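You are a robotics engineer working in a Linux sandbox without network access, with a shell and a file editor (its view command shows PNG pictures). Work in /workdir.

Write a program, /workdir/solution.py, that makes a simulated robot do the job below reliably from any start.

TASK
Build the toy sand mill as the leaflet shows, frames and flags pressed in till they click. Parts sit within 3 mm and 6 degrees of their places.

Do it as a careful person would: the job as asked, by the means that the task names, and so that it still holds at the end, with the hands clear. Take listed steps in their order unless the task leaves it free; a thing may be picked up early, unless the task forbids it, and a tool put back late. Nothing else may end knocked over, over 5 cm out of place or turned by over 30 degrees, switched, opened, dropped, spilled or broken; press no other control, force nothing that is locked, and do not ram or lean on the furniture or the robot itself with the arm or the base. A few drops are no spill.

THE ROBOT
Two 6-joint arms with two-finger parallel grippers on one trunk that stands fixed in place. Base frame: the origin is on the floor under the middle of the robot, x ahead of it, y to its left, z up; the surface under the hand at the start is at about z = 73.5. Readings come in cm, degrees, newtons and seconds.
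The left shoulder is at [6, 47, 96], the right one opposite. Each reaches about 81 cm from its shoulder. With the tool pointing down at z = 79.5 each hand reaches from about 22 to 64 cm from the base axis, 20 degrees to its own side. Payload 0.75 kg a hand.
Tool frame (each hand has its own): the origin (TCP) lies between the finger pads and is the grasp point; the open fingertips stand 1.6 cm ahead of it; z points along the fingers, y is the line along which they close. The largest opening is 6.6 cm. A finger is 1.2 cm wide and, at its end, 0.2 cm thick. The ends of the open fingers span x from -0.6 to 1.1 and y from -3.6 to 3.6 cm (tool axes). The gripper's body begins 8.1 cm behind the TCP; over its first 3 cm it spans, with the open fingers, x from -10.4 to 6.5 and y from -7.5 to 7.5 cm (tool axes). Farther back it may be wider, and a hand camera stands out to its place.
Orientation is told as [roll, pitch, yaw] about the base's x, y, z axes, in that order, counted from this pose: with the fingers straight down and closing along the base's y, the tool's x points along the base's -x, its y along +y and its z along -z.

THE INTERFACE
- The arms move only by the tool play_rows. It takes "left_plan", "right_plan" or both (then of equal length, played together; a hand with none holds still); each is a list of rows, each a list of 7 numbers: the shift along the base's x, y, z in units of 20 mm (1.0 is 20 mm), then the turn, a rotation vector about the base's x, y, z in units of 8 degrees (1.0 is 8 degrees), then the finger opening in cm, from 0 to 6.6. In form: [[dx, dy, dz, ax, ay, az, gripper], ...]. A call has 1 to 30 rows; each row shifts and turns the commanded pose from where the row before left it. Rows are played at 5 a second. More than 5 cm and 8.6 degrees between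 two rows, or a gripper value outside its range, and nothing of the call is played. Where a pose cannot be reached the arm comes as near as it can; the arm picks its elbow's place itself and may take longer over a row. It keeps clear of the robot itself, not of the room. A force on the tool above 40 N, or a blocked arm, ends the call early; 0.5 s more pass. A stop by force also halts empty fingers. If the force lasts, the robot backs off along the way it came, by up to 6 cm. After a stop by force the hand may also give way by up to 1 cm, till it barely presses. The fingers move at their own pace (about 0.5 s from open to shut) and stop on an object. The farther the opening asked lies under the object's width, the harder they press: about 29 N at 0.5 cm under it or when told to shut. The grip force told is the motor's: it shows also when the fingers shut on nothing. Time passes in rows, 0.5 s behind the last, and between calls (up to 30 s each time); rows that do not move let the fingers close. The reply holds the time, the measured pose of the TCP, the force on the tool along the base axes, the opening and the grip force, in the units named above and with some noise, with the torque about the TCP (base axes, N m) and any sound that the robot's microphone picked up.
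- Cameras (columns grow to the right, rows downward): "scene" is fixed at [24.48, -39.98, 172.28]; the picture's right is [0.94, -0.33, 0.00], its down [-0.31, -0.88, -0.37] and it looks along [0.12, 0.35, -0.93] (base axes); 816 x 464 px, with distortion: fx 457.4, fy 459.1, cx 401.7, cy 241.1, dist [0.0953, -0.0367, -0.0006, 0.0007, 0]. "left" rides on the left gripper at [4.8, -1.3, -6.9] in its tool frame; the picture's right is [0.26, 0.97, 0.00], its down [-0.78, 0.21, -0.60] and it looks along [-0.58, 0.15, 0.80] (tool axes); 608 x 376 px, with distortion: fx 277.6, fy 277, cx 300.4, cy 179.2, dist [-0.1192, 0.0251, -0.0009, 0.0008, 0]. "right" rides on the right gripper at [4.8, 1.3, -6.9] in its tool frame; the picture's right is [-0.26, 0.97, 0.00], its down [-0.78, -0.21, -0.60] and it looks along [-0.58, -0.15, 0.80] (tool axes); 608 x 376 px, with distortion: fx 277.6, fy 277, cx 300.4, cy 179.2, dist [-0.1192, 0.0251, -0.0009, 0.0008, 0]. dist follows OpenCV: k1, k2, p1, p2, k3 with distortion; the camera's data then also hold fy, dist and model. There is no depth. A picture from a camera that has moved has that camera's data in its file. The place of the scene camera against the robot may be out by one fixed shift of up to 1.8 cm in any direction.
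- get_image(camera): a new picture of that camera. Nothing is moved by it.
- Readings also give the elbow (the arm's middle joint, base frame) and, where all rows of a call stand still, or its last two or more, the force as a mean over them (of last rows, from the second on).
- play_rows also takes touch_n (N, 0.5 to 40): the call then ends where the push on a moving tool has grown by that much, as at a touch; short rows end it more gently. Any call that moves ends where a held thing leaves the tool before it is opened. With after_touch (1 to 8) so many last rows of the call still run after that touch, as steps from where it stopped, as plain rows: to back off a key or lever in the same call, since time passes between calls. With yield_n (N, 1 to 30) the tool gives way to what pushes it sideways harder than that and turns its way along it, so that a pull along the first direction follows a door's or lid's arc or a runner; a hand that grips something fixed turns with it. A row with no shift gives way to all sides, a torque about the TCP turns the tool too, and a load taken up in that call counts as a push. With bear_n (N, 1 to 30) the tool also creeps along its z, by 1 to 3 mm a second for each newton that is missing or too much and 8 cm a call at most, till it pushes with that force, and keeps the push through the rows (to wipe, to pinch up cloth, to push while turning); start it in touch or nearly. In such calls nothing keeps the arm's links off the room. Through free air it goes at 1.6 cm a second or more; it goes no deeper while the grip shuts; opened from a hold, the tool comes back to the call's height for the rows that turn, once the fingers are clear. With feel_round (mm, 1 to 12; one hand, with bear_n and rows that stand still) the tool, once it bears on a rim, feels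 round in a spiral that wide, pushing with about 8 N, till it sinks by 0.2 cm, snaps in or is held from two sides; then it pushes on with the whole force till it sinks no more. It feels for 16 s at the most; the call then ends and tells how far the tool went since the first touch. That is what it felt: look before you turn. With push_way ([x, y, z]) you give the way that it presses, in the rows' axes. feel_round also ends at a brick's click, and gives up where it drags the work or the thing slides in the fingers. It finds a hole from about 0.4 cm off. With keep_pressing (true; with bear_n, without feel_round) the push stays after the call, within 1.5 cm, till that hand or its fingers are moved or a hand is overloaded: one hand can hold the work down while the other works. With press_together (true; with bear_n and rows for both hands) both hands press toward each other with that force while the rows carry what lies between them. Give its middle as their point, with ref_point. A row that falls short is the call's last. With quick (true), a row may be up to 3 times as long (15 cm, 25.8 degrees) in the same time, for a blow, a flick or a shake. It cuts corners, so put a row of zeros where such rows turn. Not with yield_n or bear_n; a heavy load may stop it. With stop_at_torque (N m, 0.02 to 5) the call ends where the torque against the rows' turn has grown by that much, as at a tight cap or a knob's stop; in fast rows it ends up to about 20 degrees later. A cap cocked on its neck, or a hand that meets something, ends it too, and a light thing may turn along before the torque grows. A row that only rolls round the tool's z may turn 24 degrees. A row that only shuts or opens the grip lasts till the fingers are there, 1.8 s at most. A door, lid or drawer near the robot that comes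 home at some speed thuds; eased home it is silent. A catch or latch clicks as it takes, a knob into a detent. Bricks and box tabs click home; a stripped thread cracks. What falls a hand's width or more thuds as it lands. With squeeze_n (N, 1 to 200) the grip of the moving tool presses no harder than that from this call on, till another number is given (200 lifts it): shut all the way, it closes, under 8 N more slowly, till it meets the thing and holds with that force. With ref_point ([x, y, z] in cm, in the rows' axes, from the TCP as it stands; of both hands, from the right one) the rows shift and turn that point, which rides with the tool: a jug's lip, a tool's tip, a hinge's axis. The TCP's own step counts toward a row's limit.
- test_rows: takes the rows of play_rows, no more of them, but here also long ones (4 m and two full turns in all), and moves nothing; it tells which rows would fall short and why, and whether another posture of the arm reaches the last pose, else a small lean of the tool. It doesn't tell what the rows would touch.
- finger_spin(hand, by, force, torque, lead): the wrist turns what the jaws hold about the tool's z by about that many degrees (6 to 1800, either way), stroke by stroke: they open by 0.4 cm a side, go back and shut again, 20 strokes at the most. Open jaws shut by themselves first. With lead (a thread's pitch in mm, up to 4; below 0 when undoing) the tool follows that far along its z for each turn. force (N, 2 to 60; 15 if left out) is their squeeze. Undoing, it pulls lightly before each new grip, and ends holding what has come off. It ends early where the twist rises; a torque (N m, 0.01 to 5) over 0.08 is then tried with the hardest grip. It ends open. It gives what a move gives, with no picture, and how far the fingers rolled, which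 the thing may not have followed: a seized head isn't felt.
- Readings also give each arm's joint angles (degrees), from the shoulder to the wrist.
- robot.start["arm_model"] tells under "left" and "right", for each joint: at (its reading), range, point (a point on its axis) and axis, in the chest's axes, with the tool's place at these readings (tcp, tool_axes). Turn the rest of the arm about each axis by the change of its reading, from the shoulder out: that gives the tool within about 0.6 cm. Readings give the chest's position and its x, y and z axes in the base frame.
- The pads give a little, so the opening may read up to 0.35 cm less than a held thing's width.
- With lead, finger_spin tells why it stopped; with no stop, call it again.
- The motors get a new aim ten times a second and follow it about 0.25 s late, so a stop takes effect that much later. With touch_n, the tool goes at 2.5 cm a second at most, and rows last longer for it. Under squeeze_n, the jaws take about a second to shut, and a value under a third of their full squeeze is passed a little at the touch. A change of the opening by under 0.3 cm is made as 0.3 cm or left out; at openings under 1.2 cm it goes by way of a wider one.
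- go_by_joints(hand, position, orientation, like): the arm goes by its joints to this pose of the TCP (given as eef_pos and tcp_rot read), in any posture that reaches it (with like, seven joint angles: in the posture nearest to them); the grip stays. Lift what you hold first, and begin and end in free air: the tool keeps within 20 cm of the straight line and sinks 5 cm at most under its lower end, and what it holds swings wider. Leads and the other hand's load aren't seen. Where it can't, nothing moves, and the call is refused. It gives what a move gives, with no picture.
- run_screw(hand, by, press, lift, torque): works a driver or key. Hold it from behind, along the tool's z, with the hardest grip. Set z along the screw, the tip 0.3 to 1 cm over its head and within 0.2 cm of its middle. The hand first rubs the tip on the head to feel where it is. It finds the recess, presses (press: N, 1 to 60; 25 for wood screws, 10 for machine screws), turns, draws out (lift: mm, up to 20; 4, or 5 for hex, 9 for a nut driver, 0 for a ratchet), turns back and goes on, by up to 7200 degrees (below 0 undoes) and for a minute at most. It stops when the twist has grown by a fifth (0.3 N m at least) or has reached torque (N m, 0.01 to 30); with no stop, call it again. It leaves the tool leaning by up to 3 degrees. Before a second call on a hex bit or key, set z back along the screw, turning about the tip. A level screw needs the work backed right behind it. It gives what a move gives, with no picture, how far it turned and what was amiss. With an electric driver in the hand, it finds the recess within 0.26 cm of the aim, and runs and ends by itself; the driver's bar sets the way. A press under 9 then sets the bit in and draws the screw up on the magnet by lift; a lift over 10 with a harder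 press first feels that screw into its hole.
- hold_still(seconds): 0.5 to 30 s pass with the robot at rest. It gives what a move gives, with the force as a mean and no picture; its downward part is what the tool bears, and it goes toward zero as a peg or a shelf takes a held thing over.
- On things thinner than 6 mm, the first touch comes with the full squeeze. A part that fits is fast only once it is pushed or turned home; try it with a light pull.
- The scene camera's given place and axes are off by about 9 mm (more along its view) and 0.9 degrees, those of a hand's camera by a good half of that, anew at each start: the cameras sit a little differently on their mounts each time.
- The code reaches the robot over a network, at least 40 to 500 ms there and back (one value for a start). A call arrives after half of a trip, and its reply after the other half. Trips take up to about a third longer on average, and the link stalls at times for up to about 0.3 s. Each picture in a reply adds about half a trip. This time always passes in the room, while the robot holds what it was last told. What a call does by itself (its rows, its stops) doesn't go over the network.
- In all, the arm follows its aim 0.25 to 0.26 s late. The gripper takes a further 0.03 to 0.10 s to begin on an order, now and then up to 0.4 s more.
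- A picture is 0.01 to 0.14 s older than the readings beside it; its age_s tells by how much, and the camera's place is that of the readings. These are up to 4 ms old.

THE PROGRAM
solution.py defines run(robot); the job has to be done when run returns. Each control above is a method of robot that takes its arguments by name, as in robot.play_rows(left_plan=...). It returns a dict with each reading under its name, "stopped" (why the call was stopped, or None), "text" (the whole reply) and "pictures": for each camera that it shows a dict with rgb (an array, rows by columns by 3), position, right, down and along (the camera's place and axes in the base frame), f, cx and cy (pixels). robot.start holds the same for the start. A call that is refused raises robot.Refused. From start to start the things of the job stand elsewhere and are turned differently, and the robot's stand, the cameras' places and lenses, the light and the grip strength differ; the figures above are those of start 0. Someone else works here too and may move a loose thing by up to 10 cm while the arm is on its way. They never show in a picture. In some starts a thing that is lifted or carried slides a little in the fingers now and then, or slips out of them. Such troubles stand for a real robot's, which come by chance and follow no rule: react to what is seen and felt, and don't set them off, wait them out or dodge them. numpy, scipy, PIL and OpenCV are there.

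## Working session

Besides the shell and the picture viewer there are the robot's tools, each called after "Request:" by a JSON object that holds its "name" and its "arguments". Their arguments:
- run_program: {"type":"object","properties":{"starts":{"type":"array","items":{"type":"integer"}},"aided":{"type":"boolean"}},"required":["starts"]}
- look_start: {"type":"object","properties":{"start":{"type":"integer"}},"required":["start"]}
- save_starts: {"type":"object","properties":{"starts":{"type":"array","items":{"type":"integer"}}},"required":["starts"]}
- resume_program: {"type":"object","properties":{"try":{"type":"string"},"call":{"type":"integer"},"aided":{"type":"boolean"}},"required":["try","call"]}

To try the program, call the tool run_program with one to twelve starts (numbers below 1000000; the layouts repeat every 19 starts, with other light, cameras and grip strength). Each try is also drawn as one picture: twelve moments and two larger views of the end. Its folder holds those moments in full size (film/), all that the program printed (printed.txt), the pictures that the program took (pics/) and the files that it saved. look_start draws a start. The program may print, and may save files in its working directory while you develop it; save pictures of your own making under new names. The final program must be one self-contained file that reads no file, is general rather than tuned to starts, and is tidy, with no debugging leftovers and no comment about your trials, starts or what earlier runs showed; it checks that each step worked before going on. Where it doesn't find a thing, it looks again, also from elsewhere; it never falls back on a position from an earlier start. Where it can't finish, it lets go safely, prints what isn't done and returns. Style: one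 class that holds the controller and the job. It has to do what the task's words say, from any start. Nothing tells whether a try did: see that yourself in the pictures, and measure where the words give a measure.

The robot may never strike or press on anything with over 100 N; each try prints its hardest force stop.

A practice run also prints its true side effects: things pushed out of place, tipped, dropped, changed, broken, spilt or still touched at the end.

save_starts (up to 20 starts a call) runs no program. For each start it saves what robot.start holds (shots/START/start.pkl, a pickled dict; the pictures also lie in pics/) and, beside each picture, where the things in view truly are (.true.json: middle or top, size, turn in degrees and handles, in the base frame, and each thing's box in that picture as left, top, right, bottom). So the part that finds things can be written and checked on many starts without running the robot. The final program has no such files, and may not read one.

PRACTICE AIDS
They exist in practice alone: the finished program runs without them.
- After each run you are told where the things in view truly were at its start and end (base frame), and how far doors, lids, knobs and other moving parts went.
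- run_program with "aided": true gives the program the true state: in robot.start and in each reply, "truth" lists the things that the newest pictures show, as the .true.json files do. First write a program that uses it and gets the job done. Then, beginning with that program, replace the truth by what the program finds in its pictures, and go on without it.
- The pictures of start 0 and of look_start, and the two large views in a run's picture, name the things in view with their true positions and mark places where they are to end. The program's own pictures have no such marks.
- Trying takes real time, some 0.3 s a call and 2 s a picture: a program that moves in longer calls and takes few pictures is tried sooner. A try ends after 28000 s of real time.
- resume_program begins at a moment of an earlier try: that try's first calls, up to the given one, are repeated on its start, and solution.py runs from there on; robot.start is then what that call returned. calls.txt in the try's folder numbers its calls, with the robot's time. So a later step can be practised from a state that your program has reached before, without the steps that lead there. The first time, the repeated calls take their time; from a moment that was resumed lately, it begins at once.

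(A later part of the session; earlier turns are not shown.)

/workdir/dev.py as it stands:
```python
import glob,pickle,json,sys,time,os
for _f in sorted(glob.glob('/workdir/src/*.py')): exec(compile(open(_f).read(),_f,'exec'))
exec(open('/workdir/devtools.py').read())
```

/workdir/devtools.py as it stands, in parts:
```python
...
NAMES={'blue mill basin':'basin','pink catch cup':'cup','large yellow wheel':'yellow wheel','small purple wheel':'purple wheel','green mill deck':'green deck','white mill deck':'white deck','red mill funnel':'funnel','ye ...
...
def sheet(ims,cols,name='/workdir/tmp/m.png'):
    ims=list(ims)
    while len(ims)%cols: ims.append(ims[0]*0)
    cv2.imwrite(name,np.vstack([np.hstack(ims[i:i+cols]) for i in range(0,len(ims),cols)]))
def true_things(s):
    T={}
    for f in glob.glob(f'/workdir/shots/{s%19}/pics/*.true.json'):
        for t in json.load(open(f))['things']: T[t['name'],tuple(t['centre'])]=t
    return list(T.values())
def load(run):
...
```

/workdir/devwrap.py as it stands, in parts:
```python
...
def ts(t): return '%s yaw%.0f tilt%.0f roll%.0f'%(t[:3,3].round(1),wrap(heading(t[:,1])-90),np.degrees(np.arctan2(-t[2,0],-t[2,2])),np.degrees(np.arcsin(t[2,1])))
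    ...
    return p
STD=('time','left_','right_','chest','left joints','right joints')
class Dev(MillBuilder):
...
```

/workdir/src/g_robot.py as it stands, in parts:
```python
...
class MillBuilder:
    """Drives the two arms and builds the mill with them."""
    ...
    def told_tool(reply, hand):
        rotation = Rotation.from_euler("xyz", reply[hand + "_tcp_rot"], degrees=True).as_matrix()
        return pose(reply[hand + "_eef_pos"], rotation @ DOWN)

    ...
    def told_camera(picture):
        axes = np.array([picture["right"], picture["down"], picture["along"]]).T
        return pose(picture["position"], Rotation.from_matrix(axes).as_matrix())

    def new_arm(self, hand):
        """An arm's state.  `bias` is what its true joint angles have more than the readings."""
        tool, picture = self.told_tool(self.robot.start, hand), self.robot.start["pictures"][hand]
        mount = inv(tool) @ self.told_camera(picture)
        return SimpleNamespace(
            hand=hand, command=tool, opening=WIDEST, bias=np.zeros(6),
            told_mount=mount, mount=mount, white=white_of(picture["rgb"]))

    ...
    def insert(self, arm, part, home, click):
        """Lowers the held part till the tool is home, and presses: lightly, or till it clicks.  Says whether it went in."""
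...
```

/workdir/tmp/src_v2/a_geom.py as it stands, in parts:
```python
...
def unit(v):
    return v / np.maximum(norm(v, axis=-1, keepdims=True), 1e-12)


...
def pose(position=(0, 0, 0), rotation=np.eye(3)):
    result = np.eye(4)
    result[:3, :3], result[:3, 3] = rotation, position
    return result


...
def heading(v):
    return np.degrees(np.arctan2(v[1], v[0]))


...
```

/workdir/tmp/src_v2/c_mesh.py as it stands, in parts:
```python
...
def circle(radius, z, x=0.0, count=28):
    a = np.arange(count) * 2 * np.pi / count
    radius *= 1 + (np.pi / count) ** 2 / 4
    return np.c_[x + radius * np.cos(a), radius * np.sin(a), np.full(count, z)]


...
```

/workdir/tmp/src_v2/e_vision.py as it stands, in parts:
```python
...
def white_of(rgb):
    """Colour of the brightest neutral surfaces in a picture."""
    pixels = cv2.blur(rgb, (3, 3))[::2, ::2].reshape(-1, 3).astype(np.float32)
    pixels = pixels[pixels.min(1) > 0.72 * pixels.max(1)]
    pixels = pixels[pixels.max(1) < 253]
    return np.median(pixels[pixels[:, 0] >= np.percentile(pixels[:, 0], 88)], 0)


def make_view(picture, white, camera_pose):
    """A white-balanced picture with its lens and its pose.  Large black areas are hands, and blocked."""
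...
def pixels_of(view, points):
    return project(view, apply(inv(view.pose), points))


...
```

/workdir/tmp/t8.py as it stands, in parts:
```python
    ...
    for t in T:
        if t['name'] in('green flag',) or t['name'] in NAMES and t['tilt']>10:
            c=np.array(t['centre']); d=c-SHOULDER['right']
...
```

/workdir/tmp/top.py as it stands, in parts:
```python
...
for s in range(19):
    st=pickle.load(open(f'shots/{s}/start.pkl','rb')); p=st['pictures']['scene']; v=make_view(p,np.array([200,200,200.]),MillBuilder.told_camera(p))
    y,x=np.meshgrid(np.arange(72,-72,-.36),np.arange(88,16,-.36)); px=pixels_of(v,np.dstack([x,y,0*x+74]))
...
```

View /workdir/tmp/m.png

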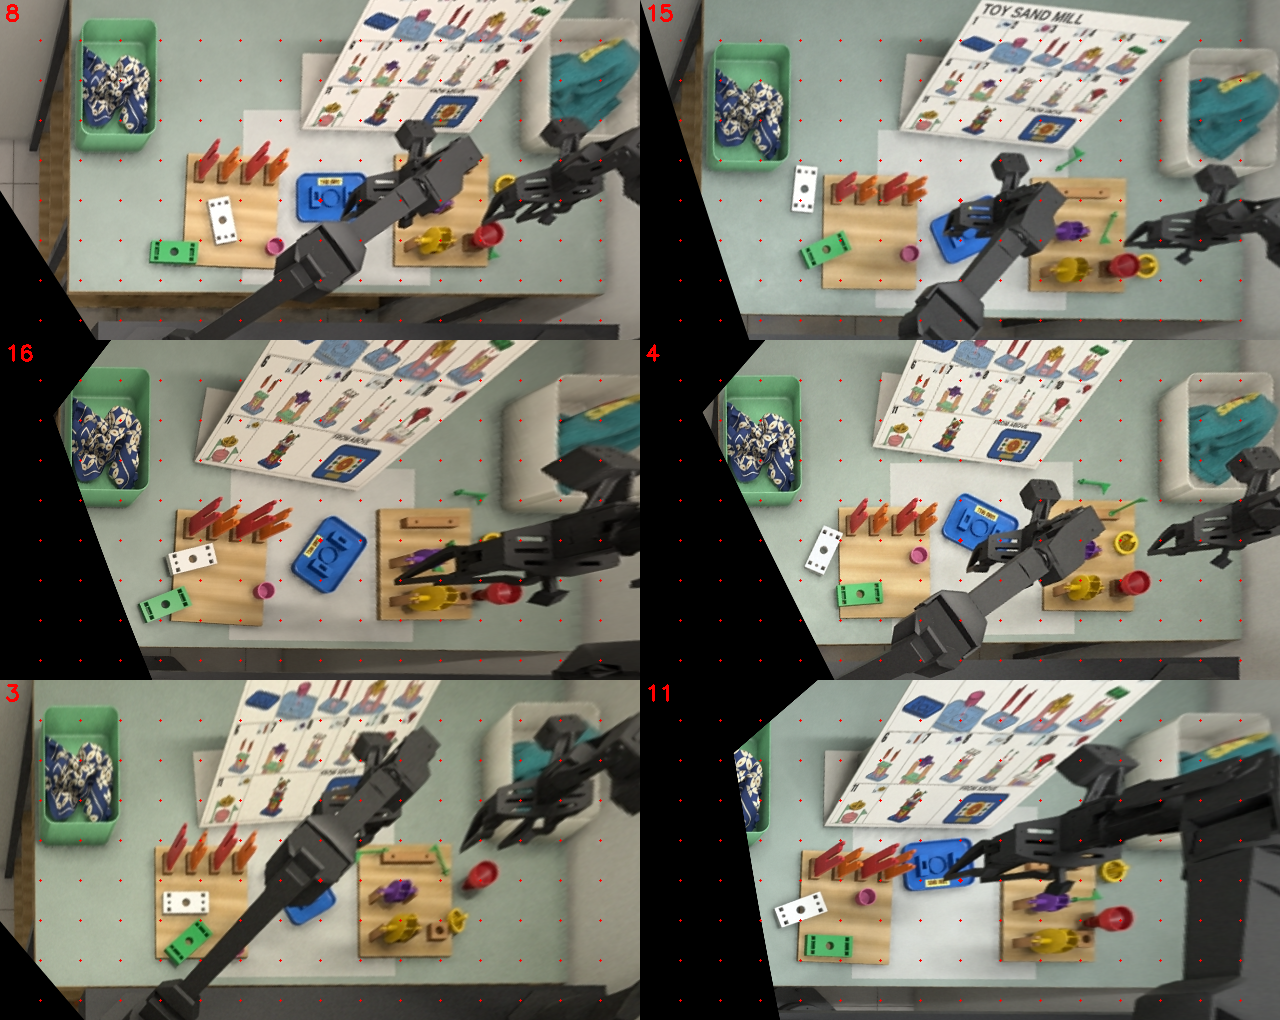

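```bash
cd /workdir && python - <<'E'
import sys; sys.path.insert(0,'/workdir')
from dev import *
ims=[];A=[]
for s in range(19):
    st=pickle.load(open(f'shots/{s}/start.pkl','rb')); p=st['pictures']['scene']; v=make_view(p,white_of(p['rgb']),MillBuilder.told_camera(p))
    print(s,v.pose[:3,3].round(0),round(heading(v.pose[:,0])),end='; ')
    g=np.stack(np.meshgrid(np.arange(76,44,-1/3.5),np.arange(5,-66,-1/3.5),indexing='ij'),-1); px=pixels_of(v,np.dstack([g,np.full(g.shape[:2],73.5)]))
    im=cv2.remap(p['rgb'][...,::-1].copy(),px.astype(np.float32),None,cv2.INTER_LINEAR)
    for x in range(20,100,10):
        for y in range(-70,80,10): cv2.circle(im,(int((5-y)*3.5),int((76-x)*3.5)),2 if (x,y)==(60,-40) else 1,(0,0,255),-1)
    for t in true_things(s):
        if t['name']=='green flag': cv2.circle(im,(int((5-t['centre'][1])*3.5),int((76-t['centre'][0])*3.5)),3,(255,0,0),1)
    cv2.putText(im,str(s),(5,20),0,.7,(0,0,255),2); ims.append(im)
sheet(ims,5)
for r in ('016_start4','016_start23','016_start42','016_start61'): print(load(r)[0][2]['pictures']['scene']['position'])
for d in glob.glob('runs/014*')+glob.glob('runs/009*'):
    L=[t for n,kw,o in load(d) for t in o.get('truth') or [] if t['name'] not in NAMES]; print(d,{t['name']:{k:v for k,v in t.items() if k not in('name','box')} for t in L})
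E
```

```text
0 [ 24. -40. 172.] -19; 1 [-90. 103. 210.] -131; 2 [-14.  99. 201.] -151; 3 [-42.  93. 197.] -139; 4 [  3.  68. 184.] -153; 5 [ 12. -64. 163.] -23; 6 [-29. 131. 172.] -155; 7 [  2. 115. 196.] -165; 8 [-25.  96. 212.] -147; 9 [ 20.  47. 164.] -149; 10 [-21.  95. 221.] -149; 11 [ 24.  81. 141.] -169; 12 [ 13. 100. 163.] -167; 13 [  7.  72. 137.] -147; 14 [-23. 103. 204.] -151; 15 [  4. 100. 218.] -161; 16 [ 20.  79. 140.] -159; 17 [-46. 109. 188.] -142; 18 [  5. -51. 167.] -30; [  3.    68.44 183.58]
[  6.72  72.75 181.57]
[ 28.82  65.72 144.34]
[ 14.78 131.32 179.11]
runs/014_start5 {'sand mill leaflet': {'centre': [72.0, -20.0, 86.8], 'size': [42.0, 19.3, 26.5], 'yaw': -81.0, 'tilt': 0, 'foot_top_z': [73.5, 100.0]}, 'napkin': {'centre': [67.3, 45.3, 77.0], 'corners': [[56.1, 38.0, 78.0], [68.1, 36.3, 75.7], [77.4, 53.3, 75.5], [62.3, 52.3, 77.1]], 'top_z': 81.7, 'own_corners': [[66.9, 41.6, 73.9], [56.1, 38.0, 78.0], [68.9, 50.6, 80.4], [77.5, 53.0, 73.9]], 'lies_open': 0.18}, 'cream cloth tub': {'centre': [67.5, -67.6, 77.0], 'size': [28.0, 21.0, 7.0], 'yaw': 180.0, 'tilt': 0, 'foot_top_z': [73.5, 80.5]}}
runs/014_start9 {'sand mill leaflet': {'centre': [78.7, 1.0, 86.8], 'size': [42.0, 19.3, 26.5], 'yaw': -86.0, 'tilt': 0, 'foot_top_z': [73.5, 100.0]}, 'napkin': {'centre': [72.3, 50.3, 77.0], 'corners': [[61.1, 43.0, 78.0], [73.1, 41.3, 75.7], [82.4, 58.3, 75.5], [67.3, 57.3, 77.1]], 'top_z': 81.7, 'own_corners': [[71.9, 46.6, 73.9], [61.1, 43.0, 78.0], [73.9, 55.6, 80.4], [82.5, 58.0, 73.9]], 'lies_open': 0.18}, 'green cloth tub': {'centre': [72.5, 50.0, 77.0], 'size': [28.0, 18.0, 7.0], 'yaw': -180.0, 'tilt': 0, 'foot_top_z': [73.5, 80.5]}, 'cream cloth tub': {'centre': [75.9, -62.5, 77.0], 'size': [28.0, 21.0, 7.0], 'yaw': 174.0, 'tilt': 0, 'foot_top_z':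 [73.5, 80.5]}}
runs/014_start15 {'napkin': {'centre': [72.3, 55.3, 77.0], 'corners': [[61.1, 48.0, 78.0], [73.1, 46.3, 75.7], [82.4, 63.3, 75.5], [67.3, 62.3, 77.1]], 'top_z': 81.7, 'own_corners': [[71.9, 51.6, 73.9], [61.1, 48.0, 78.0], [73.9, 60.6, 80.4], [82.5, 63.0, 73.9]], 'lies_open': 0.18}, 'green cloth tub': {'centre': [72.5, 55.0, 77.0], 'size': [28.0, 18.0, 7.0], 'yaw': -180.0, 'tilt': 0, 'foot_top_z': [73.5, 80.5]}, 'cream cloth tub': {'centre': [72.5, -57.6, 77.0], 'size': [28.0, 21.0, 7.0], 'yaw': 180.0, 'tilt': 0, 'foot_top_z': [73.5, 80.5]}}
runs/014_start4 {'napkin': {'centre': [72.3, 50.4, 77.0], 'corners': [[61.1, 43.0, 78.0], [73.0, 41.4, 75.7], [82.3, 58.4, 75.5], [67.2, 57.4, 77.1]], 'top_z': 81.7, 'own_corners': [[71.9, 46.6, 73.9], [61.1, 43.0, 78.0], [73.9, 55.6, 80.4], [82.4, 58.1, 73.9]], 'lies_open': 0.18}, 'green cloth tub': {'centre': [72.5, 50.0, 77.0], 'size': [28.0, 18.0, 7.0], 'yaw': -180.0, 'tilt': 0, 'foot_top_z': [73.5, 80.5]}, 'cream cloth tub': {'centre': [72.5, -62.6, 77.0], 'size': [28.0, 21.0, 7.0], 'yaw': -180.0, 'tilt': 0, 'foot_top_z': [73.5, 80.5]}, 'sand mill leaflet': {'centre': [79.9, -1.0, 86.8], 'size': [42.0, 19.3, 26.5], 'yaw': -98.0, 'tilt': 0, 'foot_top_z': [73.5, 100.0]}}
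runs/014_start0 {'napkin': {'centre': [72.3, 50.4, 77.0], 'corners': [[61.1, 43.0, 78.0], [73.0, 41.4, 75.7], [82.3, 58.4, 75.5], [67.2, 57.4, 77.1]], 'top_z': 81.7, 'own_corners': [[71.9, 46.6, 73.9], [61.1, 43.0, 78.0], [73.9, 55.6, 80.4], [82.4, 58.1, 73.9]], 'lies_open': 0.18}}
runs/014_start16 {'napkin': {'centre': [72.3, 55.4, 77.0], 'corners': [[61.1, 48.0, 78.0], [73.0, 46.4, 75.7], [82.3, 63.4, 75.5], [67.2, 62.4, 77.1]], 'top_z': 81.7, 'own_corners': [[71.9, 51.6, 73.9], [61.1, 48.0, 78.0], [73.9, 60.6, 80.4], [82.4, 63.1, 73.9]], 'lies_open': 0.18}, 'sand mill leaflet': {'centre': [76.3, 8.9, 86.8], 'size': [42.0, 19.3, 26.5], 'yaw': -99.0, 'tilt': 0, 'foot_top_z': [73.5, 100.0]}, 'cream cloth tub': {'centre': [71.0, -55.9, 77.0], 'size': [28.0, 21.0, 7.0], 'yaw': 176.0, 'tilt': 0, 'foot_top_z': [73.5, 80.5]}, 'teal t-shirt': {'centre': [72.4, -57.1, 77.1], 'corners': [[60.6, -59.4, 74.6], [66.5, -65.6, 77.7], [81.1, -56.2, 74.8], [73.5, -46.8, 75.3]], 'top_z': 84.7, 'own_corners': [[72.6, -49.8, 74.1], [71.4, -54.8, 74.1], [61.9, -59.2, 74.0], [79.9, -51.6, 74.0]], 'lies_open': 0.19, 'neck': [70.1, -65.2, 74.4]}}
runs/009_start9 {}
runs/009_start5 {'napkin': {'centre': [67.3, 45.3, 77.0], 'corners': [[56.1, 38.0, 78.0], [68.1, 36.3, 75.7], [77.4, 53.3, 75.5], [62.3, 52.3, 77.1]], 'top_z': 81.7, 'own_corners': [[66.9, 41.6, 73.9], [56.1, 38.0, 78.0], [68.9, 50.6, 80.4], [77.5, 53.0, 73.9]], 'lies_open': 0.18}, 'sand mill leaflet': {'centre': [72.0, -20.0, 86.8], 'size': [42.0, 19.3, 26.5], 'yaw': -81.0, 'tilt': 0, 'foot_top_z': [73.5, 100.0]}}
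runs/009_start15 {}
runs/009_start4 {}
runs/009_start10 {'teal t-shirt': {'centre': [68.9, -53.6, 77.2], 'corners': [[57.4, -56.7, 74.7], [64.7, -62.6, 74.9], [77.6, -52.2, 74.8], [69.4, -43.4, 75.3]], 'top_z': 85.1, 'own_corners': [[68.7, -46.4, 74.0], [68.0, -51.8, 74.1], [58.7, -56.5, 74.0], [76.1, -47.8, 74.0]], 'lies_open': 0.19, 'neck': [67.2, -61.8, 74.3]}}
runs/009_start14 {'cream cloth tub': {'centre': [72.5, -57.6, 77.0], 'size': [28.0, 21.0, 7.0], 'yaw': 180.0, 'tilt': 0, 'foot_top_z': [73.5, 80.5]}, 'sand mill leaflet': {'centre': [78.4, -7.5, 86.8], 'size': [42.0, 19.3, 26.5], 'yaw': -88.0, 'tilt': 0, 'foot_top_z': [73.5, 100.0]}}
```

View /workdir/tmp/m.png

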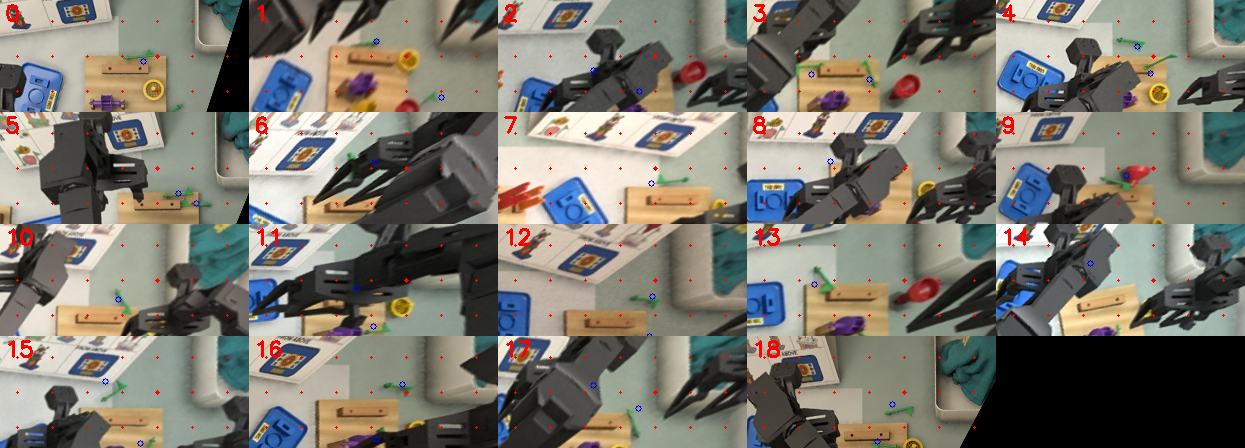

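```bash
cd /workdir && grep "STEP 0" -A14 runs/014_start15/log.txt | grep -v nudge | cut -c1-330; grep "STEP 9" -A400 runs/014_start15/log.txt | grep "STEP\|plan\|MISH\|search\|placed\|!!" | cut -c1-170 | head -22; echo; grep "STEP 9" -A600 runs/014_start9/log.txt | grep "STEP\|plan\|MISH\|search\|placed\|!!" | cut -c1-190
```

```text
STEP 0 cup [51 t104 cpu59]
 plan [51 t104 cpu60] cup [39.27 14.47 74.71] left [39.3 14.5 76.4] yaw-15 tilt13 roll0 w 4.2 direct
  travel [52 t108 cpu60] l [33.9 17.4 87.7] yaw-45 tilt-0 roll0 q [ 47.  17. 102.  -0.  60.   2.] err 0.7 0.8
  fit#4 cup  s0.85 n53 [ 0.27 -0.29 -0.73 -3.41 -3.61  0.77] | views [0.85]
  fit#5 cup  s0.73 n45 [ 0.51 -0.4  -1.15 -2.28 -3.02  0.01] | views [0.73]
  travel [54 t111 cpu61] l [39.5 14.4 80.2] yaw-15 tilt17 roll0 q [ 48.  28. 104. -15.  34.  44.] err 0.3 0.6
  fit#6 cup  s0.92 n183 [-0.67  0.32  1.33  3.94  6.06  0.63] | views [0.75 1.  ]
  fit#7 cup held s1.00 n73 [-0.03 -0.03 -0.01  0.77  0.05  2.53] | views [1.]
STEP 9 flag [573 t818 cpu103]
 plan [573 t818 cpu104] flag [ 46.23 -35.03  74.86] right [ 47.7 -34.6  76.3] yaw-22 tilt34 roll3 w 0.6 direct
  !! [646 t911 cpu109] ['heard: snap']
 placed [651 t917 cpu110] flag [0.05 1.  ] [ 4.25 -0.03 17.79] [-0.1 -0.4  1. ] TRUE [-33.23  -4.53   0.4 ] y-102 t93 [ 5.23 -0.14 21.2 ] y1 t0 basin [36.2, -4.7, 74.3] 1
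STEP 10 flag [651 t917 cpu110]
MISHAP [651 t917 cpu111] the flag cannot be taken to its place from where it seems to lie
  search flag ('m0.78 d0.11', array([ 63.68, -24.87,  73.94]), 93)
MISHAP [655 t929 cpu113] the flag cannot be taken to its place from where it seems to lie
  search flag ('m0.75 d0.09', array([ 63.72, -24.88,  73.87]), 94)
MISHAP [659 t936 cpu115] the flag cannot be taken to its place from where it seems to lie
  search flag ('m0.76 d0.11', array([ 63.63, -24.89,  73.98]), 94)
MISHAP [663 t944 cpu117] the flag cannot be taken to its place from where it seems to lie
  search flag ('m0.78 d0.10', array([ 63.74, -24.9 ,  73.8 ]), 93)
MISHAP [667 t952 cpu120] the flag cannot be taken to its place from where it seems to lie
MISHAP [667 t952 cpu120] GIVEN UP
STEP 11 funnel [667 t952 cpu120]
 plan [667 t952 cpu121] funnel [ 36.32 -34.49  76.84] right [ 36.6 -34.3  79.6] yaw45 tilt1 roll1 w 5.8 direct
 placed [707 t1011 cpu126] funnel [0.06 0.92] [ 0.04  0.03 17.83] [ -0.4  -0.7 -58.9] TRUE [ 0.07  0.07 19.3 ] y-153 t0 basin [36.2, -4.7, 74.3] 135.0
STEP 12 sieve [707 t1011 cpu126]
 plan [707 t1011 cpu127] sieve [ 37.43 -44.04  74.82] right [ 37.7 -44.   76.6] yaw0 tilt0 roll-0 w 1.2 direct
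 placed [746 t1068 cpu131] sieve [0.13 0.44] [ 0.01 -0.18 21.82] [ -0.    0.5 -74.4] TRUE [ 0.   -0.28 22.5 ] y-116 t0 basin [36.2, -4.7, 74.3] 135.0

STEP 9 flag [388 t531 cpu94]
 plan [388 t531 cpu107] flag [ 57.82 -32.13  74.56] right [ 58.9 -31.5  76. ] yaw71 tilt21 roll-7 w 0.6 via [10.  -4.2  2.1] [ 0.  0. 45.]
  !! [405 t571 cpu109] ['stops so far: 1, the hardest at 40 N', 'stopped in row 5 (right hand): the force on the tool passed its limit at 40 N (the readings are from after the stop); the com
  !! [406 t572 cpu109] ['stops so far: 1, the hardest at 40 N']
 placed [406 t572 cpu109] flag [4.72 3.87] [-1.38 -0.04  2.32] [121.9  69.5  63.5] TRUE [-36.42  10.25  10.4 ] y-92 t1 [-32.6   29.77   0.7 ] y113 t73 basin [35.6, -4.3, 74.3] 135.0
MISHAP [406 t572 cpu109] the right arm stopped short: stopped in row 5 (right hand): the force on the tool passed its limit at 40 N (the readings are from after the stop); the commanded pose
  !! [407 t577 cpu109] ['stops so far: 1, the hardest at 40 N']
  !! [408 t578 cpu109] ['stops so far: 1, the hardest at 40 N']
  !! [409 t579 cpu109] ['stops so far: 1, the hardest at 40 N']
  !! [410 t580 cpu109] ['stops so far: 1, the hardest at 40 N']
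  !! [411 t581 cpu109] ['stops so far: 1, the hardest at 40 N']
  !! [412 t582 cpu109] ['stops so far: 1, the hardest at 40 N']
  !! [413 t583 cpu109] ['stops so far: 1, the hardest at 40 N']
  !! [414 t584 cpu109] ['stops so far: 1, the hardest at 40 N']
  !! [415 t585 cpu109] ['stops so far: 1, the hardest at 40 N']
  !! [416 t587 cpu109] ['stops so far: 1, the hardest at 40 N']
  !! [417 t588 cpu109] ['stops so far: 1, the hardest at 40 N']
  !! [418 t589 cpu109] ['stops so far: 1, the hardest at 40 N']
  !! [419 t592 cpu109] ['stops so far: 1, the hardest at 40 N']
 placed [419 t592 cpu109] flag [0.37 0.65] [ 60.19 -28.82  74.29] [  51.1   95.2 -137.2] TRUE [-36.42  10.25  10.4 ] y-92 t1 [-32.6   29.77   0.7 ] y113 t73 basin [35.6, -4.3, 74.3] 135.0
 plan [419 t592 cpu122] flag [ 58.   -31.53  74.57] right [ 59.2 -30.9  76.2] yaw66 tilt21 roll-2 w 0.6 via [10.  -4.2  2.1] [  -0.   -0. -135.]
  !! [420 t607 cpu122] ['stops so far: 1, the hardest at 40 N']
  !! [422 t610 cpu123] ['stops so far: 1, the hardest at 40 N']
  !! [424 t612 cpu123] ['stops so far: 1, the hardest at 40 N']
  !! [425 t612 cpu123] ['stops so far: 1, the hardest at 40 N']
  !! [426 t613 cpu123] ['stops so far: 1, the hardest at 40 N']
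  !! [427 t614 cpu123] ['stops so far: 1, the hardest at 40 N']
  !! [428 t615 cpu123] ['stops so far: 1, the hardest at 40 N']
  !! [429 t616 cpu123] ['stops so far: 1, the hardest at 40 N']
  !! [430 t617 cpu123] ['stops so far: 1, the hardest at 40 N']
  !! [431 t618 cpu123] ['stops so far: 1, the hardest at 40 N']
  !! [432 t619 cpu123] ['stops so far: 1, the hardest at 40 N']
  !! [433 t620 cpu123] ['stops so far: 1, the hardest at 40 N']
  !! [434 t622 cpu123] ['stops so far: 1, the hardest at 40 N']
 placed [435 t622 cpu123] flag [  8.05 113.19] [-1.36 -0.03  2.54] [105.1  86.2  54. ] TRUE [-35.36   3.68   3.1 ] y19 t84 [-32.6   29.77   0.7 ] y113 t73 basin [35.6, -4.3, 74.3] 135.0
MISHAP [435 t622 cpu123] the flag sits in the fingers so that it cannot be put in
  !! [436 t623 cpu123] ['stops so far: 1, the hardest at 40 N']
  !! [437 t624 cpu123] ['stops so far: 1, the hardest at 40 N']
  !! [438 t625 cpu123] ['stops so far: 1, the hardest at 40 N']
  !! [439 t626 cpu123] ['stops so far: 1, the hardest at 40 N']
  !! [440 t627 cpu123] ['stops so far: 1, the hardest at 40 N']
  !! [441 t628 cpu123] ['stops so far: 1, the hardest at 40 N']
  !! [442 t629 cpu123] ['stops so far: 1, the hardest at 40 N']
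  !! [443 t630 cpu123] ['stops so far: 1, the hardest at 40 N']
  !! [444 t631 cpu123] ['stops so far: 1, the hardest at 40 N']
  !! [445 t632 cpu123] ['stops so far: 1, the hardest at 40 N']
  !! [446 t634 cpu123] ['stops so far: 1, the hardest at 40 N']
  !! [447 t635 cpu123] ['stops so far: 1, the hardest at 40 N']
  !! [448 t636 cpu123] ['stops so far: 1, the hardest at 40 N']
  !! [449 t637 cpu123] ['stops so far: 1, the hardest at 40 N']
  !! [450 t640 cpu123] ['stops so far: 1, the hardest at 40 N']
 placed [450 t640 cpu123] flag [0.19 0.62] [ 60.28 -28.48  74.25] [ -30.2 -109.9  121.2] TRUE [-35.36   3.68   3.1 ] y19 t84 [-32.6   29.77   0.7 ] y113 t73 basin [35.6, -4.3, 74.3] 135.0
 plan [450 t640 cpu135] flag [ 57.99 -31.11  74.4 ] right [ 59.4 -30.2  75.7] yaw66 tilt26 roll-6 w 0.6 via [10.  -4.2  2.1] [0. 0. 0.]
  !! [451 t654 cpu135] ['stops so far: 1, the hardest at 40 N']
  !! [453 t656 cpu135] ['stops so far: 1, the hardest at 40 N']
  !! [455 t658 cpu136] ['stops so far: 1, the hardest at 40 N']
  !! [456 t658 cpu136] ['stops so far: 1, the hardest at 40 N']
  !! [457 t660 cpu136] ['stops so far: 1, the hardest at 40 N']
  !! [458 t660 cpu136] ['stops so far: 1, the hardest at 40 N']
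  !! [459 t661 cpu136] ['stops so far: 1, the hardest at 40 N']
  !! [460 t662 cpu136] ['stops so far: 1, the hardest at 40 N']
  !! [461 t664 cpu136] ['stops so far: 1, the hardest at 40 N']
  !! [462 t666 cpu136] ['stops so far: 1, the hardest at 40 N']
  !! [464 t672 cpu136] ['stops so far: 1, the hardest at 40 N']
  !! [466 t674 cpu136] ['stops so far: 1, the hardest at 40 N']
  !! [467 t675 cpu136] ['stops so far: 1, the hardest at 40 N']
  !! [468 t676 cpu136] ['stops so far: 1, the hardest at 40 N']
  !! [470 t677 cpu136] ['stops so far: 1, the hardest at 40 N']
  !! [471 t678 cpu136] ['stops so far: 1, the hardest at 40 N']
  !! [472 t679 cpu136] ['stops so far: 1, the hardest at 40 N']
  !! [473 t680 cpu136] ['stops so far: 1, the hardest at 40 N']
  !! [474 t681 cpu136] ['stops so far: 1, the hardest at 40 N']
  !! [475 t682 cpu136] ['stops so far: 1, the hardest at 40 N']
  !! [476 t684 cpu136] ['stops so far: 1, the hardest at 40 N']
  !! [477 t685 cpu136] ['stops so far: 1, the hardest at 40 N']
  !! [478 t688 cpu136] ['stops so far: 1, the hardest at 40 N']
 placed [479 t688 cpu136] flag [0.51 2.07] [10.01 -3.94  1.74] [-1.9  0.1 -0.7] TRUE [-36.42   9.55   5.4 ] y-136 t0 [-32.6   29.77   0.7 ] y113 t73 basin [35.6, -4.3, 74.3] 135.0
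 plan [479 t688 cpu137] flag [ 54.5  -36.13  78.69] right [ 53.1 -35.7  78.8] yaw-46 tilt37 roll-1 w 0.6 direct
  !! [480 t693 cpu138] ['stops so far: 1, the hardest at 40 N']
  !! [482 t696 cpu138] ['stops so far: 1, the hardest at 40 N']
  !! [484 t698 cpu138] ['stops so far: 1, the hardest at 40 N']
  !! [485 t699 cpu138] ['stops so far: 1, the hardest at 40 N']
  !! [486 t700 cpu138] ['stops so far: 1, the hardest at 40 N']
  !! [487 t701 cpu138] ['stops so far: 1, the hardest at 40 N']
  !! [488 t702 cpu138] ['stops so far: 1, the hardest at 40 N']
  !! [489 t702 cpu138] ['stops so far: 1, the hardest at 40 N']
  !! [490 t704 cpu138] ['stops so far: 1, the hardest at 40 N']
  !! [491 t705 cpu138] ['stops so far: 1, the hardest at 40 N']
  !! [492 t707 cpu138] ['stops so far: 1, the hardest at 40 N']
  !! [494 t711 cpu138] ['stops so far: 1, the hardest at 40 N']
  !! [495 t718 cpu139] ['stops so far: 1, the hardest at 40 N']
  !! [496 t718 cpu139] ['stops so far: 1, the hardest at 40 N']
  !! [497 t722 cpu139] ['stops so far: 1, the hardest at 40 N']
  !! [500 t723 cpu139] ['stops so far: 1, the hardest at 40 N']
  !! [501 t724 cpu139] ['stops so far: 1, the hardest at 40 N']
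  !! [504 t726 cpu140] ['stops so far: 1, the hardest at 40 N']
  !! [505 t727 cpu140] ['stops so far: 1, the hardest at 40 N']
  !! [506 t728 cpu140] ['stops so far: 1, the hardest at 40 N']
  !! [507 t729 cpu140] ['stops so far: 1, the hardest at 40 N']
  !! [508 t730 cpu140] ['stops so far: 1, the hardest at 40 N']
  !! [509 t732 cpu140] ['stops so far: 1, the hardest at 40 N']
  !! [510 t733 cpu140] ['stops so far: 1, the hardest at 40 N']
  !! [511 t734 cpu140] ['stops so far: 1, the hardest at 40 N']
  !! [512 t735 cpu140] ['stops so far: 1, the hardest at 40 N']
  !! [515 t737 cpu141] ['stops so far: 1, the hardest at 40 N']
  !! [518 t739 cpu141] ['stops so far: 1, the hardest at 40 N']
  !! [519 t740 cpu141] ['stops so far: 1, the hardest at 40 N']
  !! [520 t741 cpu141] ['stops so far: 1, the hardest at 40 N']
  !! [521 t742 cpu141] ['stops so far: 1, the hardest at 40 N']
  !! [522 t743 cpu141] ['stops so far: 1, the hardest at 40 N']
  !! [523 t744 cpu141] ['stops so far: 1, the hardest at 40 N']
  !! [524 t745 cpu141] ['stops so far: 1, the hardest at 40 N']
  !! [525 t746 cpu141] ['stops so far: 1, the hardest at 40 N']
  !! [526 t748 cpu141] ['stops so far: 1, the hardest at 40 N']
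  !! [527 t749 cpu141] ['heard: pop, snap', 'stops so far: 1, the hardest at 40 N']
  !! [528 t750 cpu141] ['heard: snap', 'stops so far: 1, the hardest at 40 N']
  !! [529 t752 cpu141] ['stops so far: 1, the hardest at 40 N']
  !! [530 t754 cpu141] ['stops so far: 1, the hardest at 40 N']
 placed [532 t754 cpu142] flag [0.05 1.43] [ 4.19 -0.02 17.85] [-0.   0.3  1. ] TRUE [ 5.16 -0.07 21.2 ] y0 t0 [-32.6   29.77   0.7 ] y113 t73 basin [35.6, -4.3, 74.3] 135.0
STEP 10 flag [532 t754 cpu142]
 plan [532 t754 cpu155] flag [ 36.69 -47.66  75.13] right [ 37.9 -47.5  75.6] yaw-111 tilt-40 roll-5 w 0.6 via [10.  -4.2  2.1] [  -0.   -0. -135.]
  !! [533 t774 cpu155] ['stops so far: 1, the hardest at 40 N']
  !! [535 t777 cpu156] ['stops so far: 1, the hardest at 40 N']
  !! [537 t778 cpu156] ['stops so far: 1, the hardest at 40 N']
  !! [538 t779 cpu156] ['stops so far: 1, the hardest at 40 N']
  !! [539 t780 cpu156] ['stops so far: 1, the hardest at 40 N']
  !! [540 t781 cpu156] ['stops so far: 1, the hardest at 40 N']
  !! [541 t782 cpu156] ['stops so far: 1, the hardest at 40 N']
  !! [542 t783 cpu156] ['stops so far: 1, the hardest at 40 N']
  !! [543 t784 cpu156] ['stops so far: 1, the hardest at 40 N']
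  !! [544 t785 cpu156] ['stops so far: 1, the hardest at 40 N']
  !! [545 t787 cpu156] ['stops so far: 1, the hardest at 40 N']
  !! [547 t793 cpu156] ['stops so far: 1, the hardest at 40 N']
  !! [549 t795 cpu156] ['stops so far: 1, the hardest at 40 N']
  !! [550 t796 cpu156] ['stops so far: 1, the hardest at 40 N']
  !! [552 t797 cpu156] ['stops so far: 1, the hardest at 40 N']
  !! [553 t798 cpu156] ['stops so far: 1, the hardest at 40 N']
  !! [554 t799 cpu156] ['stops so far: 1, the hardest at 40 N']
  !! [555 t800 cpu156] ['stops so far: 1, the hardest at 40 N']
  !! [556 t801 cpu156] ['stops so far: 1, the hardest at 40 N']
  !! [557 t802 cpu156] ['stops so far: 1, the hardest at 40 N']
  !! [558 t803 cpu156] ['stops so far: 1, the hardest at 40 N']
  !! [559 t805 cpu156] ['stops so far: 1, the hardest at 40 N']
  !! [560 t806 cpu156] ['stops so far: 1, the hardest at 40 N']
  !! [561 t807 cpu156] ['stops so far: 1, the hardest at 40 N']
  !! [562 t810 cpu156] ['stops so far: 1, the hardest at 40 N']
 placed [563 t810 cpu157] flag [0.29 4.87] [10.04 -4.17  2.09] [  -2.7    5.6 -135.2] TRUE [ 5.16 -0.07 21.2 ] y0 t0 [-36.77   9.62   5.4 ] y-154 t0 basin [35.6, -4.3, 74.3] 135.0
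 plan [563 t810 cpu158] flag [ 53.49 -37.61  79.06] right [ 53.5 -37.7  80. ] yaw-135 tilt-35 roll-5 w 0.6 direct
  !! [564 t815 cpu158] ['stops so far: 1, the hardest at 40 N']
 plan [565 t815 cpu159] flag [ 54.59 -36.85  79.18] right [ 52.8 -35.9  79. ] yaw144 tilt-35 roll0 w 0.6 direct
  !! [566 t824 cpu160] ['stops so far: 1, the hardest at 40 N']
  !! [568 t827 cpu160] ['stops so far: 1, the hardest at 40 N']
  !! [570 t828 cpu160] ['stops so far: 1, the hardest at 40 N']
  !! [571 t829 cpu160] ['stops so far: 1, the hardest at 40 N']
  !! [572 t830 cpu160] ['stops so far: 1, the hardest at 40 N']
  !! [573 t831 cpu160] ['stops so far: 1, the hardest at 40 N']
  !! [574 t832 cpu160] ['stops so far: 1, the hardest at 40 N']
  !! [575 t833 cpu160] ['stops so far: 1, the hardest at 40 N']
  !! [576 t834 cpu160] ['stops so far: 1, the hardest at 40 N']
  !! [577 t835 cpu160] ['stops so far: 1, the hardest at 40 N']
  !! [578 t836 cpu160] ['stops so far: 1, the hardest at 40 N']
  !! [579 t837 cpu160] ['stops so far: 1, the hardest at 40 N']
  !! [580 t839 cpu160] ['stops so far: 1, the hardest at 40 N']
  !! [582 t846 cpu161] ['stops so far: 1, the hardest at 40 N']
  !! [583 t849 cpu161] ['stops so far: 1, the hardest at 40 N']
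  !! [584 t851 cpu161] ['stops so far: 1, the hardest at 40 N']
  !! [587 t853 cpu161] ['stops so far: 1, the hardest at 40 N']
  !! [588 t854 cpu161] ['stops so far: 1, the hardest at 40 N']
  !! [591 t856 cpu162] ['stops so far: 1, the hardest at 40 N']
  !! [592 t857 cpu162] ['stops so far: 1, the hardest at 40 N']
  !! [593 t858 cpu162] ['stops so far: 1, the hardest at 40 N']
  !! [594 t860 cpu162] ['stops so far: 1, the hardest at 40 N']
  !! [595 t861 cpu162] ['stops so far: 1, the hardest at 40 N']
  !! [596 t862 cpu162] ['stops so far: 1, the hardest at 40 N']
  !! [597 t863 cpu162] ['stops so far: 1, the hardest at 40 N']
  !! [598 t865 cpu162] ['heard: snap', 'stops so far: 1, the hardest at 40 N']
  !! [599 t866 cpu162] ['stops so far: 1, the hardest at 40 N']
  !! [600 t867 cpu162] ['stops so far: 1, the hardest at 40 N']
  !! [601 t870 cpu162] ['stops so far: 1, the hardest at 40 N']
 placed [603 t870 cpu163] flag [0.05 3.08] [-4.25 -0.07 17.84] [-0.   0.7 -2.8] TRUE [ 5.16 -0.07 21.2 ] y1 t0 [-3.32 -0.21 21.2 ] y-1 t0 basin [35.6, -4.3, 74.3] 135.0
STEP 11 funnel [603 t870 cpu163]
 plan [603 t870 cpu167] funnel [ 59.47 -37.14  75.52] right [ 61.6 -37.7  76.9] yaw-14 tilt-4 roll0 w 5.8 via [ 38.11 -56.89  74.72] [ 28.7  69.2 119.8]
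  !! [604 t879 cpu167] ['stops so far: 1, the hardest at 40 N']
 plan [605 t879 cpu169] funnel [ 59.   -43.83  75.61] right [ 58.7 -46.3  77. ] yaw-96 tilt-41 roll0 w 5.8 direct
  !! [606 t883 cpu169] ['stops so far: 1, the hardest at 40 N']
  !! [608 t886 cpu170] ['stops so far: 1, the hardest at 40 N']
  !! [610 t888 cpu170] ['stops so far: 1, the hardest at 40 N']
  !! [611 t888 cpu170] ['stops so far: 1, the hardest at 40 N']
  !! [612 t889 cpu170] ['stops so far: 1, the hardest at 40 N']
  !! [613 t890 cpu170] ['stops so far: 1, the hardest at 40 N']
  !! [614 t891 cpu170] ['stops so far: 1, the hardest at 40 N']
MISHAP [614 t891 cpu170] the funnel is in the way of the fingers
  !! [615 t895 cpu170] ['stops so far: 1, the hardest at 40 N']
  !! [617 t898 cpu170] ['stops so far: 1, the hardest at 40 N']
  search funnel ('m0.92 d0.59', array([ 58.99, -43.78,  75.38]), 62)
 plan [618 t898 cpu173] funnel [ 58.99 -43.78  75.38] right [ 58.7 -46.3  76.8] yaw-97 tilt-42 roll0 w 5.8 direct
  !! [619 t905 cpu173] ['stops so far: 1, the hardest at 40 N']
  !! [621 t908 cpu173] ['stops so far: 1, the hardest at 40 N']
  !! [623 t910 cpu174] ['stops so far: 1, the hardest at 40 N']
  !! [624 t910 cpu174] ['stops so far: 1, the hardest at 40 N']
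  !! [625 t911 cpu174] ['stops so far: 1, the hardest at 40 N']
  !! [626 t912 cpu174] ['stops so far: 1, the hardest at 40 N']
  !! [627 t913 cpu174] ['stops so far: 1, the hardest at 40 N']
MISHAP [627 t913 cpu174] the funnel is in the way of the fingers
  !! [628 t917 cpu174] ['stops so far: 1, the hardest at 40 N']
  !! [630 t920 cpu174] ['stops so far: 1, the hardest at 40 N']
  search funnel ('m0.94 d0.54', array([ 58.75, -43.97,  75.46]), 60)
 plan [631 t920 cpu176] funnel [ 58.75 -43.97  75.46] right [ 58.1 -46.3  76.9] yaw-106 tilt-40 roll0 w 5.8 direct
  !! [632 t927 cpu176] ['stops so far: 1, the hardest at 40 N']
  !! [634 t930 cpu177] ['stops so far: 1, the hardest at 40 N']
  !! [636 t932 cpu177] ['stops so far: 1, the hardest at 40 N']
  !! [637 t932 cpu177] ['stops so far: 1, the hardest at 40 N']
  !! [638 t933 cpu177] ['stops so far: 1, the hardest at 40 N']
  !! [639 t934 cpu177] ['stops so far: 1, the hardest at 40 N']
  !! [640 t935 cpu177] ['stops so far: 1, the hardest at 40 N']
  !! [641 t936 cpu177] ['stops so far: 1, the hardest at 40 N']
  !! [642 t937 cpu177] ['stops so far: 1, the hardest at 40 N']
  !! [643 t938 cpu177] ['stops so far: 1, the hardest at 40 N']
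  !! [644 t939 cpu177] ['stops so far: 1, the hardest at 40 N']
  !! [645 t940 cpu177] ['stops so far: 1, the hardest at 40 N']
  !! [646 t942 cpu177] ['stops so far: 1, the hardest at 40 N']
  !! [648 t949 cpu177] ['stops so far: 1, the hardest at 40 N']
  !! [649 t953 cpu177] ['stops so far: 1, the hardest at 40 N']
  !! [650 t955 cpu178] ['stops so far: 1, the hardest at 40 N']
  !! [653 t958 cpu178] ['stops so far: 1, the hardest at 40 N']
  !! [654 t959 cpu178] ['stops so far: 1, the hardest at 40 N']
  !! [655 t960 cpu178] ['stops so far: 1, the hardest at 40 N']
  !! [658 t962 cpu179] ['stops so far: 1, the hardest at 40 N']
  !! [661 t964 cpu180] ['stops so far: 1, the hardest at 40 N']
  !! [662 t965 cpu180] ['stops so far: 1, the hardest at 40 N']
  !! [663 t966 cpu180] ['stops so far: 1, the hardest at 40 N']
  !! [664 t967 cpu180] ['stops so far: 1, the hardest at 40 N']
  !! [665 t968 cpu180] ['stops so far: 1, the hardest at 40 N']
  !! [666 t969 cpu180] ['stops so far: 1, the hardest at 40 N']
  !! [667 t970 cpu180] ['stops so far: 1, the hardest at 40 N']
  !! [668 t972 cpu180] ['stops so far: 1, the hardest at 40 N']
  !! [669 t973 cpu180] ['stops so far: 1, the hardest at 40 N']
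  !! [670 t974 cpu180] ['stops so far: 1, the hardest at 40 N']
  !! [671 t976 cpu180] ['stops so far: 1, the hardest at 40 N']
  !! [672 t978 cpu180] ['stops so far: 1, the hardest at 40 N']
 placed [674 t978 cpu180] funnel [0.04 0.52] [ 0.02 -0.06 17.81] [ -0.4   0.2 133.9] TRUE [ 0.   -0.14 19.3 ] y81 t0 basin [35.6, -4.3, 74.3] 135.0
STEP 12 sieve [674 t978 cpu180]
 plan [674 t978 cpu181] sieve [ 44.8  -44.86  75.3 ] right [ 44.8 -45.7  76.9] yaw-89 tilt-18 roll0 w 1.2 direct
  !! [675 t987 cpu181] ['stops so far: 1, the hardest at 40 N']
  !! [677 t989 cpu182] ['stops so far: 1, the hardest at 40 N']
  !! [679 t991 cpu182] ['stops so far: 1, the hardest at 40 N']
  !! [680 t992 cpu182] ['stops so far: 1, the hardest at 40 N']
  !! [681 t993 cpu182] ['stops so far: 1, the hardest at 40 N']
  !! [682 t993 cpu182] ['stops so far: 1, the hardest at 40 N']
  !! [683 t995 cpu182] ['stops so far: 1, the hardest at 40 N']
  !! [684 t996 cpu182] ['stops so far: 1, the hardest at 40 N']
  !! [685 t998 cpu182] ['stops so far: 1, the hardest at 40 N']
  !! [687 t1005 cpu182] ['stops so far: 1, the hardest at 40 N']
  !! [688 t1008 cpu182] ['stops so far: 1, the hardest at 40 N']
  !! [689 t1009 cpu182] ['stops so far: 1, the hardest at 40 N']
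  !! [692 t1012 cpu183] ['stops so far: 1, the hardest at 40 N']
  !! [693 t1012 cpu183] ['stops so far: 1, the hardest at 40 N']
  !! [694 t1013 cpu183] ['stops so far: 1, the hardest at 40 N']
  !! [697 t1016 cpu184] ['stops so far: 1, the hardest at 40 N']
  !! [700 t1018 cpu184] ['stops so far: 1, the hardest at 40 N']
  !! [701 t1019 cpu184] ['stops so far: 1, the hardest at 40 N']
  !! [702 t1020 cpu184] ['stops so far: 1, the hardest at 40 N']
  !! [703 t1021 cpu184] ['stops so far: 1, the hardest at 40 N']
  !! [704 t1022 cpu184] ['stops so far: 1, the hardest at 40 N']
  !! [705 t1023 cpu184] ['stops so far: 1, the hardest at 40 N']
  !! [706 t1024 cpu184] ['stops so far: 1, the hardest at 40 N']
  !! [707 t1025 cpu184] ['stops so far: 1, the hardest at 40 N']
  !! [708 t1027 cpu184] ['stops so far: 1, the hardest at 40 N']
  !! [709 t1028 cpu184] ['stops so far: 1, the hardest at 40 N']
  !! [710 t1031 cpu184] ['stops so far: 1, the hardest at 40 N']
 placed [712 t1031 cpu185] sieve [0.05 0.23] [ 0.1  -0.13 21.8 ] [ 0.2  0.1 59.5] TRUE [ 0.14 -0.28 22.5 ] y-15 t0 basin [35.6, -4.3, 74.3] 135.0
  !! [713 t1036 cpu185] ['stops so far: 1, the hardest at 40 N']
  !! [714 t1039 cpu185] ['stops so far: 1, the hardest at 40 N']
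```

```bash
cd /workdir && sed -i "s/^STD=('time',/STD=('stops so far','time',/" devwrap.py && sed -i "/\['stops so far[^']*'\]$/d" runs/014_start9/log.txt && L=runs/014_start9/log.txt; sed -n '/STEP 9/,/placed .406/p' $L | cut -c1-150 | tail -n +6 | head -13; echo; grep -B3 "placed .435" $L | cut -c1-150 | head -3; echo; grep -B6 -A5 "pop" $L | cut -c1-130; grep -c pop runs/014*/log.txt | tr '\n' ' '; grep -m1 -B1 "out of reach" runs/014_start15/log.txt | cut -c1-420
```

```text
  travel [391 t552 cpu108] r [ 59.1 -31.3  80.3] yaw69 tilt21 roll0 q [ 10.  44.  75.  23.  52. -71.] err 0.3 0.4
  fit#71 flag  s0.93 n200 [-0.12  0.2   0.08 -0.94 -1.65 -0.03] | views [0.91 0.96]
    nudge [ 0.1   0.04  0.08  0.11 -0.21  0.13]
    nudge [ 0.13  0.03  0.06  0.2  -0.33  0.04]
    nudge [ 0.09  0.04  0.07  0.16 -0.5  -0.  ]
    nudge [-0.08  0.03 -0.13  0.13  0.    0.3 ]
    nudge [-0.09 -0.07 -0.14 -0.04  0.18 -0.26]
  fit#72 flag held s0.97 n57 [ 0.13  0.05 -0.23 -1.71  0.5  -3.33] | views [0.97]
  travel [402 t567 cpu108] r [ 53.2 -38.9  81.3] yaw-76 tilt-56 roll0 q [-8. 49. 74. 49. 85. 51.] err 1.8 2.1
  fit#73 flag held s0.99 n88 [ 0.07  0.02 -0.09  0.24  0.75 -0.12] | base s0.95 [-0.11 -0.08 -0.02 -0.26 -0.33  0.22] | views [0.96]
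    nudge [-1.2   0.38 -2.6   1.26  3.23  1.34]
  !! [405 t571 cpu109] ['stops so far: 1, the hardest at 40 N', 'stopped in row 5 (right hand): the force on the tool passed its limit at 40 N (the re
 placed [406 t572 cpu109] flag [4.72 3.87] [-1.38 -0.04  2.32] [121.9  69.5  63.5] TRUE [-36.42  10.25  10.4 ] y-92 t1 [-32.6   29.77   0.7 ] y113 t73

    nudge [-0.08  0.03 -0.29 -0.15  0.48  0.07]
    nudge [-0.13  0.03 -0.28 -0.17  0.26  0.37]
  fit#77 flag held s0.99 n67 [  0.05  -0.13  -0.19 -15.12   0.42  11.1 ] | views [0.99]

     at [0.15 0.01 0.66]
     at [0.28 0.17 0.15]
     at [0.18 0.11 0.08]
   push [525 t746 cpu141] [-0. -0. -3.] [-0.08 -0.05  0.08 -0.21  0.14  0.12] [1.5, 3.0, 10.4] w 0.46
     at [0.13 0.11 0.03]
   push [526 t748 cpu141] [-0. -0. -8.] [-0.15 -0.06  0.03  0.01 -0.02  0.38] [5.5, 5.2, 16.1] w 0.46
  !! [527 t749 cpu141] ['heard: pop, snap', 'stops so far: 1, the hardest at 40 N']
     at [ 0.06  0.01 -0.07]
   push [527 t749 cpu141] [ -0.  -0. -12.] [-0.2  -0.13 -0.07 -0.3   0.11  0.51] [2.8, 3.9, 18.5] w 0.46
  !! [528 t750 cpu141] ['heard: snap', 'stops so far: 1, the hardest at 40 N']
     at [ 0.05  0.   -0.05]
   push [528 t750 cpu141] [0. 0. 0.] [-0.01 -0.01  0.02  0.01 -0.    0.1 ] [1.6, 2.0, 1.1] w 0.46
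runs/014_start0/log.txt:0 runs/014_start15/log.txt:0 runs/014_start16/log.txt:0 runs/014_start4/log.txt:0 runs/014_start5/log.txt:1 runs/014_start9/log.txt:1   travel [67 t127 cpu61] l [34.6 -3.8 79.3] yaw-57 tilt11 roll0 q [61. 51. 63. -2. 56.  5.] err 0.7 0.8
  !! [68 t132 cpu62] ["right hand out of reach, approached as far as the arm can: row 21 (row 21: the arm would meet the robot's body; short by 1.1 cm and 1.0 degrees)"]
```

```bash
cd /workdir && python - <<'E'
import sys; sys.path.insert(0,'/workdir')
from dev import *
for run,I in (('014_start9',(402,404,405,613,614,626,627)),('014_start16',(544,545))):
  R=load(run)
  for i in I:
    o=R[i][2]; F=np.array(o['right_wrist_force']); M=np.array(o['right_moment']); T=MillBuilder.told_tool(o,'right'); r=np.cross(F,M)/(F@F)*100
    print(i,ts(T),F,M,'line through',T[:3,3]+r,'tool',T[:3,:3].T@r,'dir',T[:3,:3].T@unit(F))
  print(R[I[2]][2]['stopped'] if len(I)>2 else '')
E
grep -B4 -A3 "pop" runs/014_start5/log.txt | cut -c1-130
```

```text
     at [-0.02 -0.09  0.17]
   push [423 t515 cpu86] [-0. -0. -3.] [-0.05  0.09  0.17 -0.14 -0.13 -0.12] [6.4, -15.5, 10.3] w 4.29
     at [-0.02 -0.04  0.16]
   push [424 t516 cpu86] [-0. -0. -8.] [-0.05  0.15  0.16 -0.21 -0.07  0.03] [6.1, -13.5, 14.7] w 4.29
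  !! [425 t518 cpu86] ['heard: snap, pop, pop']
     at [-0.21  0.17  0.05]
   push [425 t518 cpu86] [ -0.  -0. -12.] [-0.21  0.3   0.05  0.35  0.21  0.04] [-1.1, 2.4, 18.4] w 4.29
  !! [426 t519 cpu86] ['heard: snap, snap']Traceback (most recent call last):
  File "<stdin>", line 7, in <module>
NameError: name 'ts' is not defined. Did you mean: 'os'?
```

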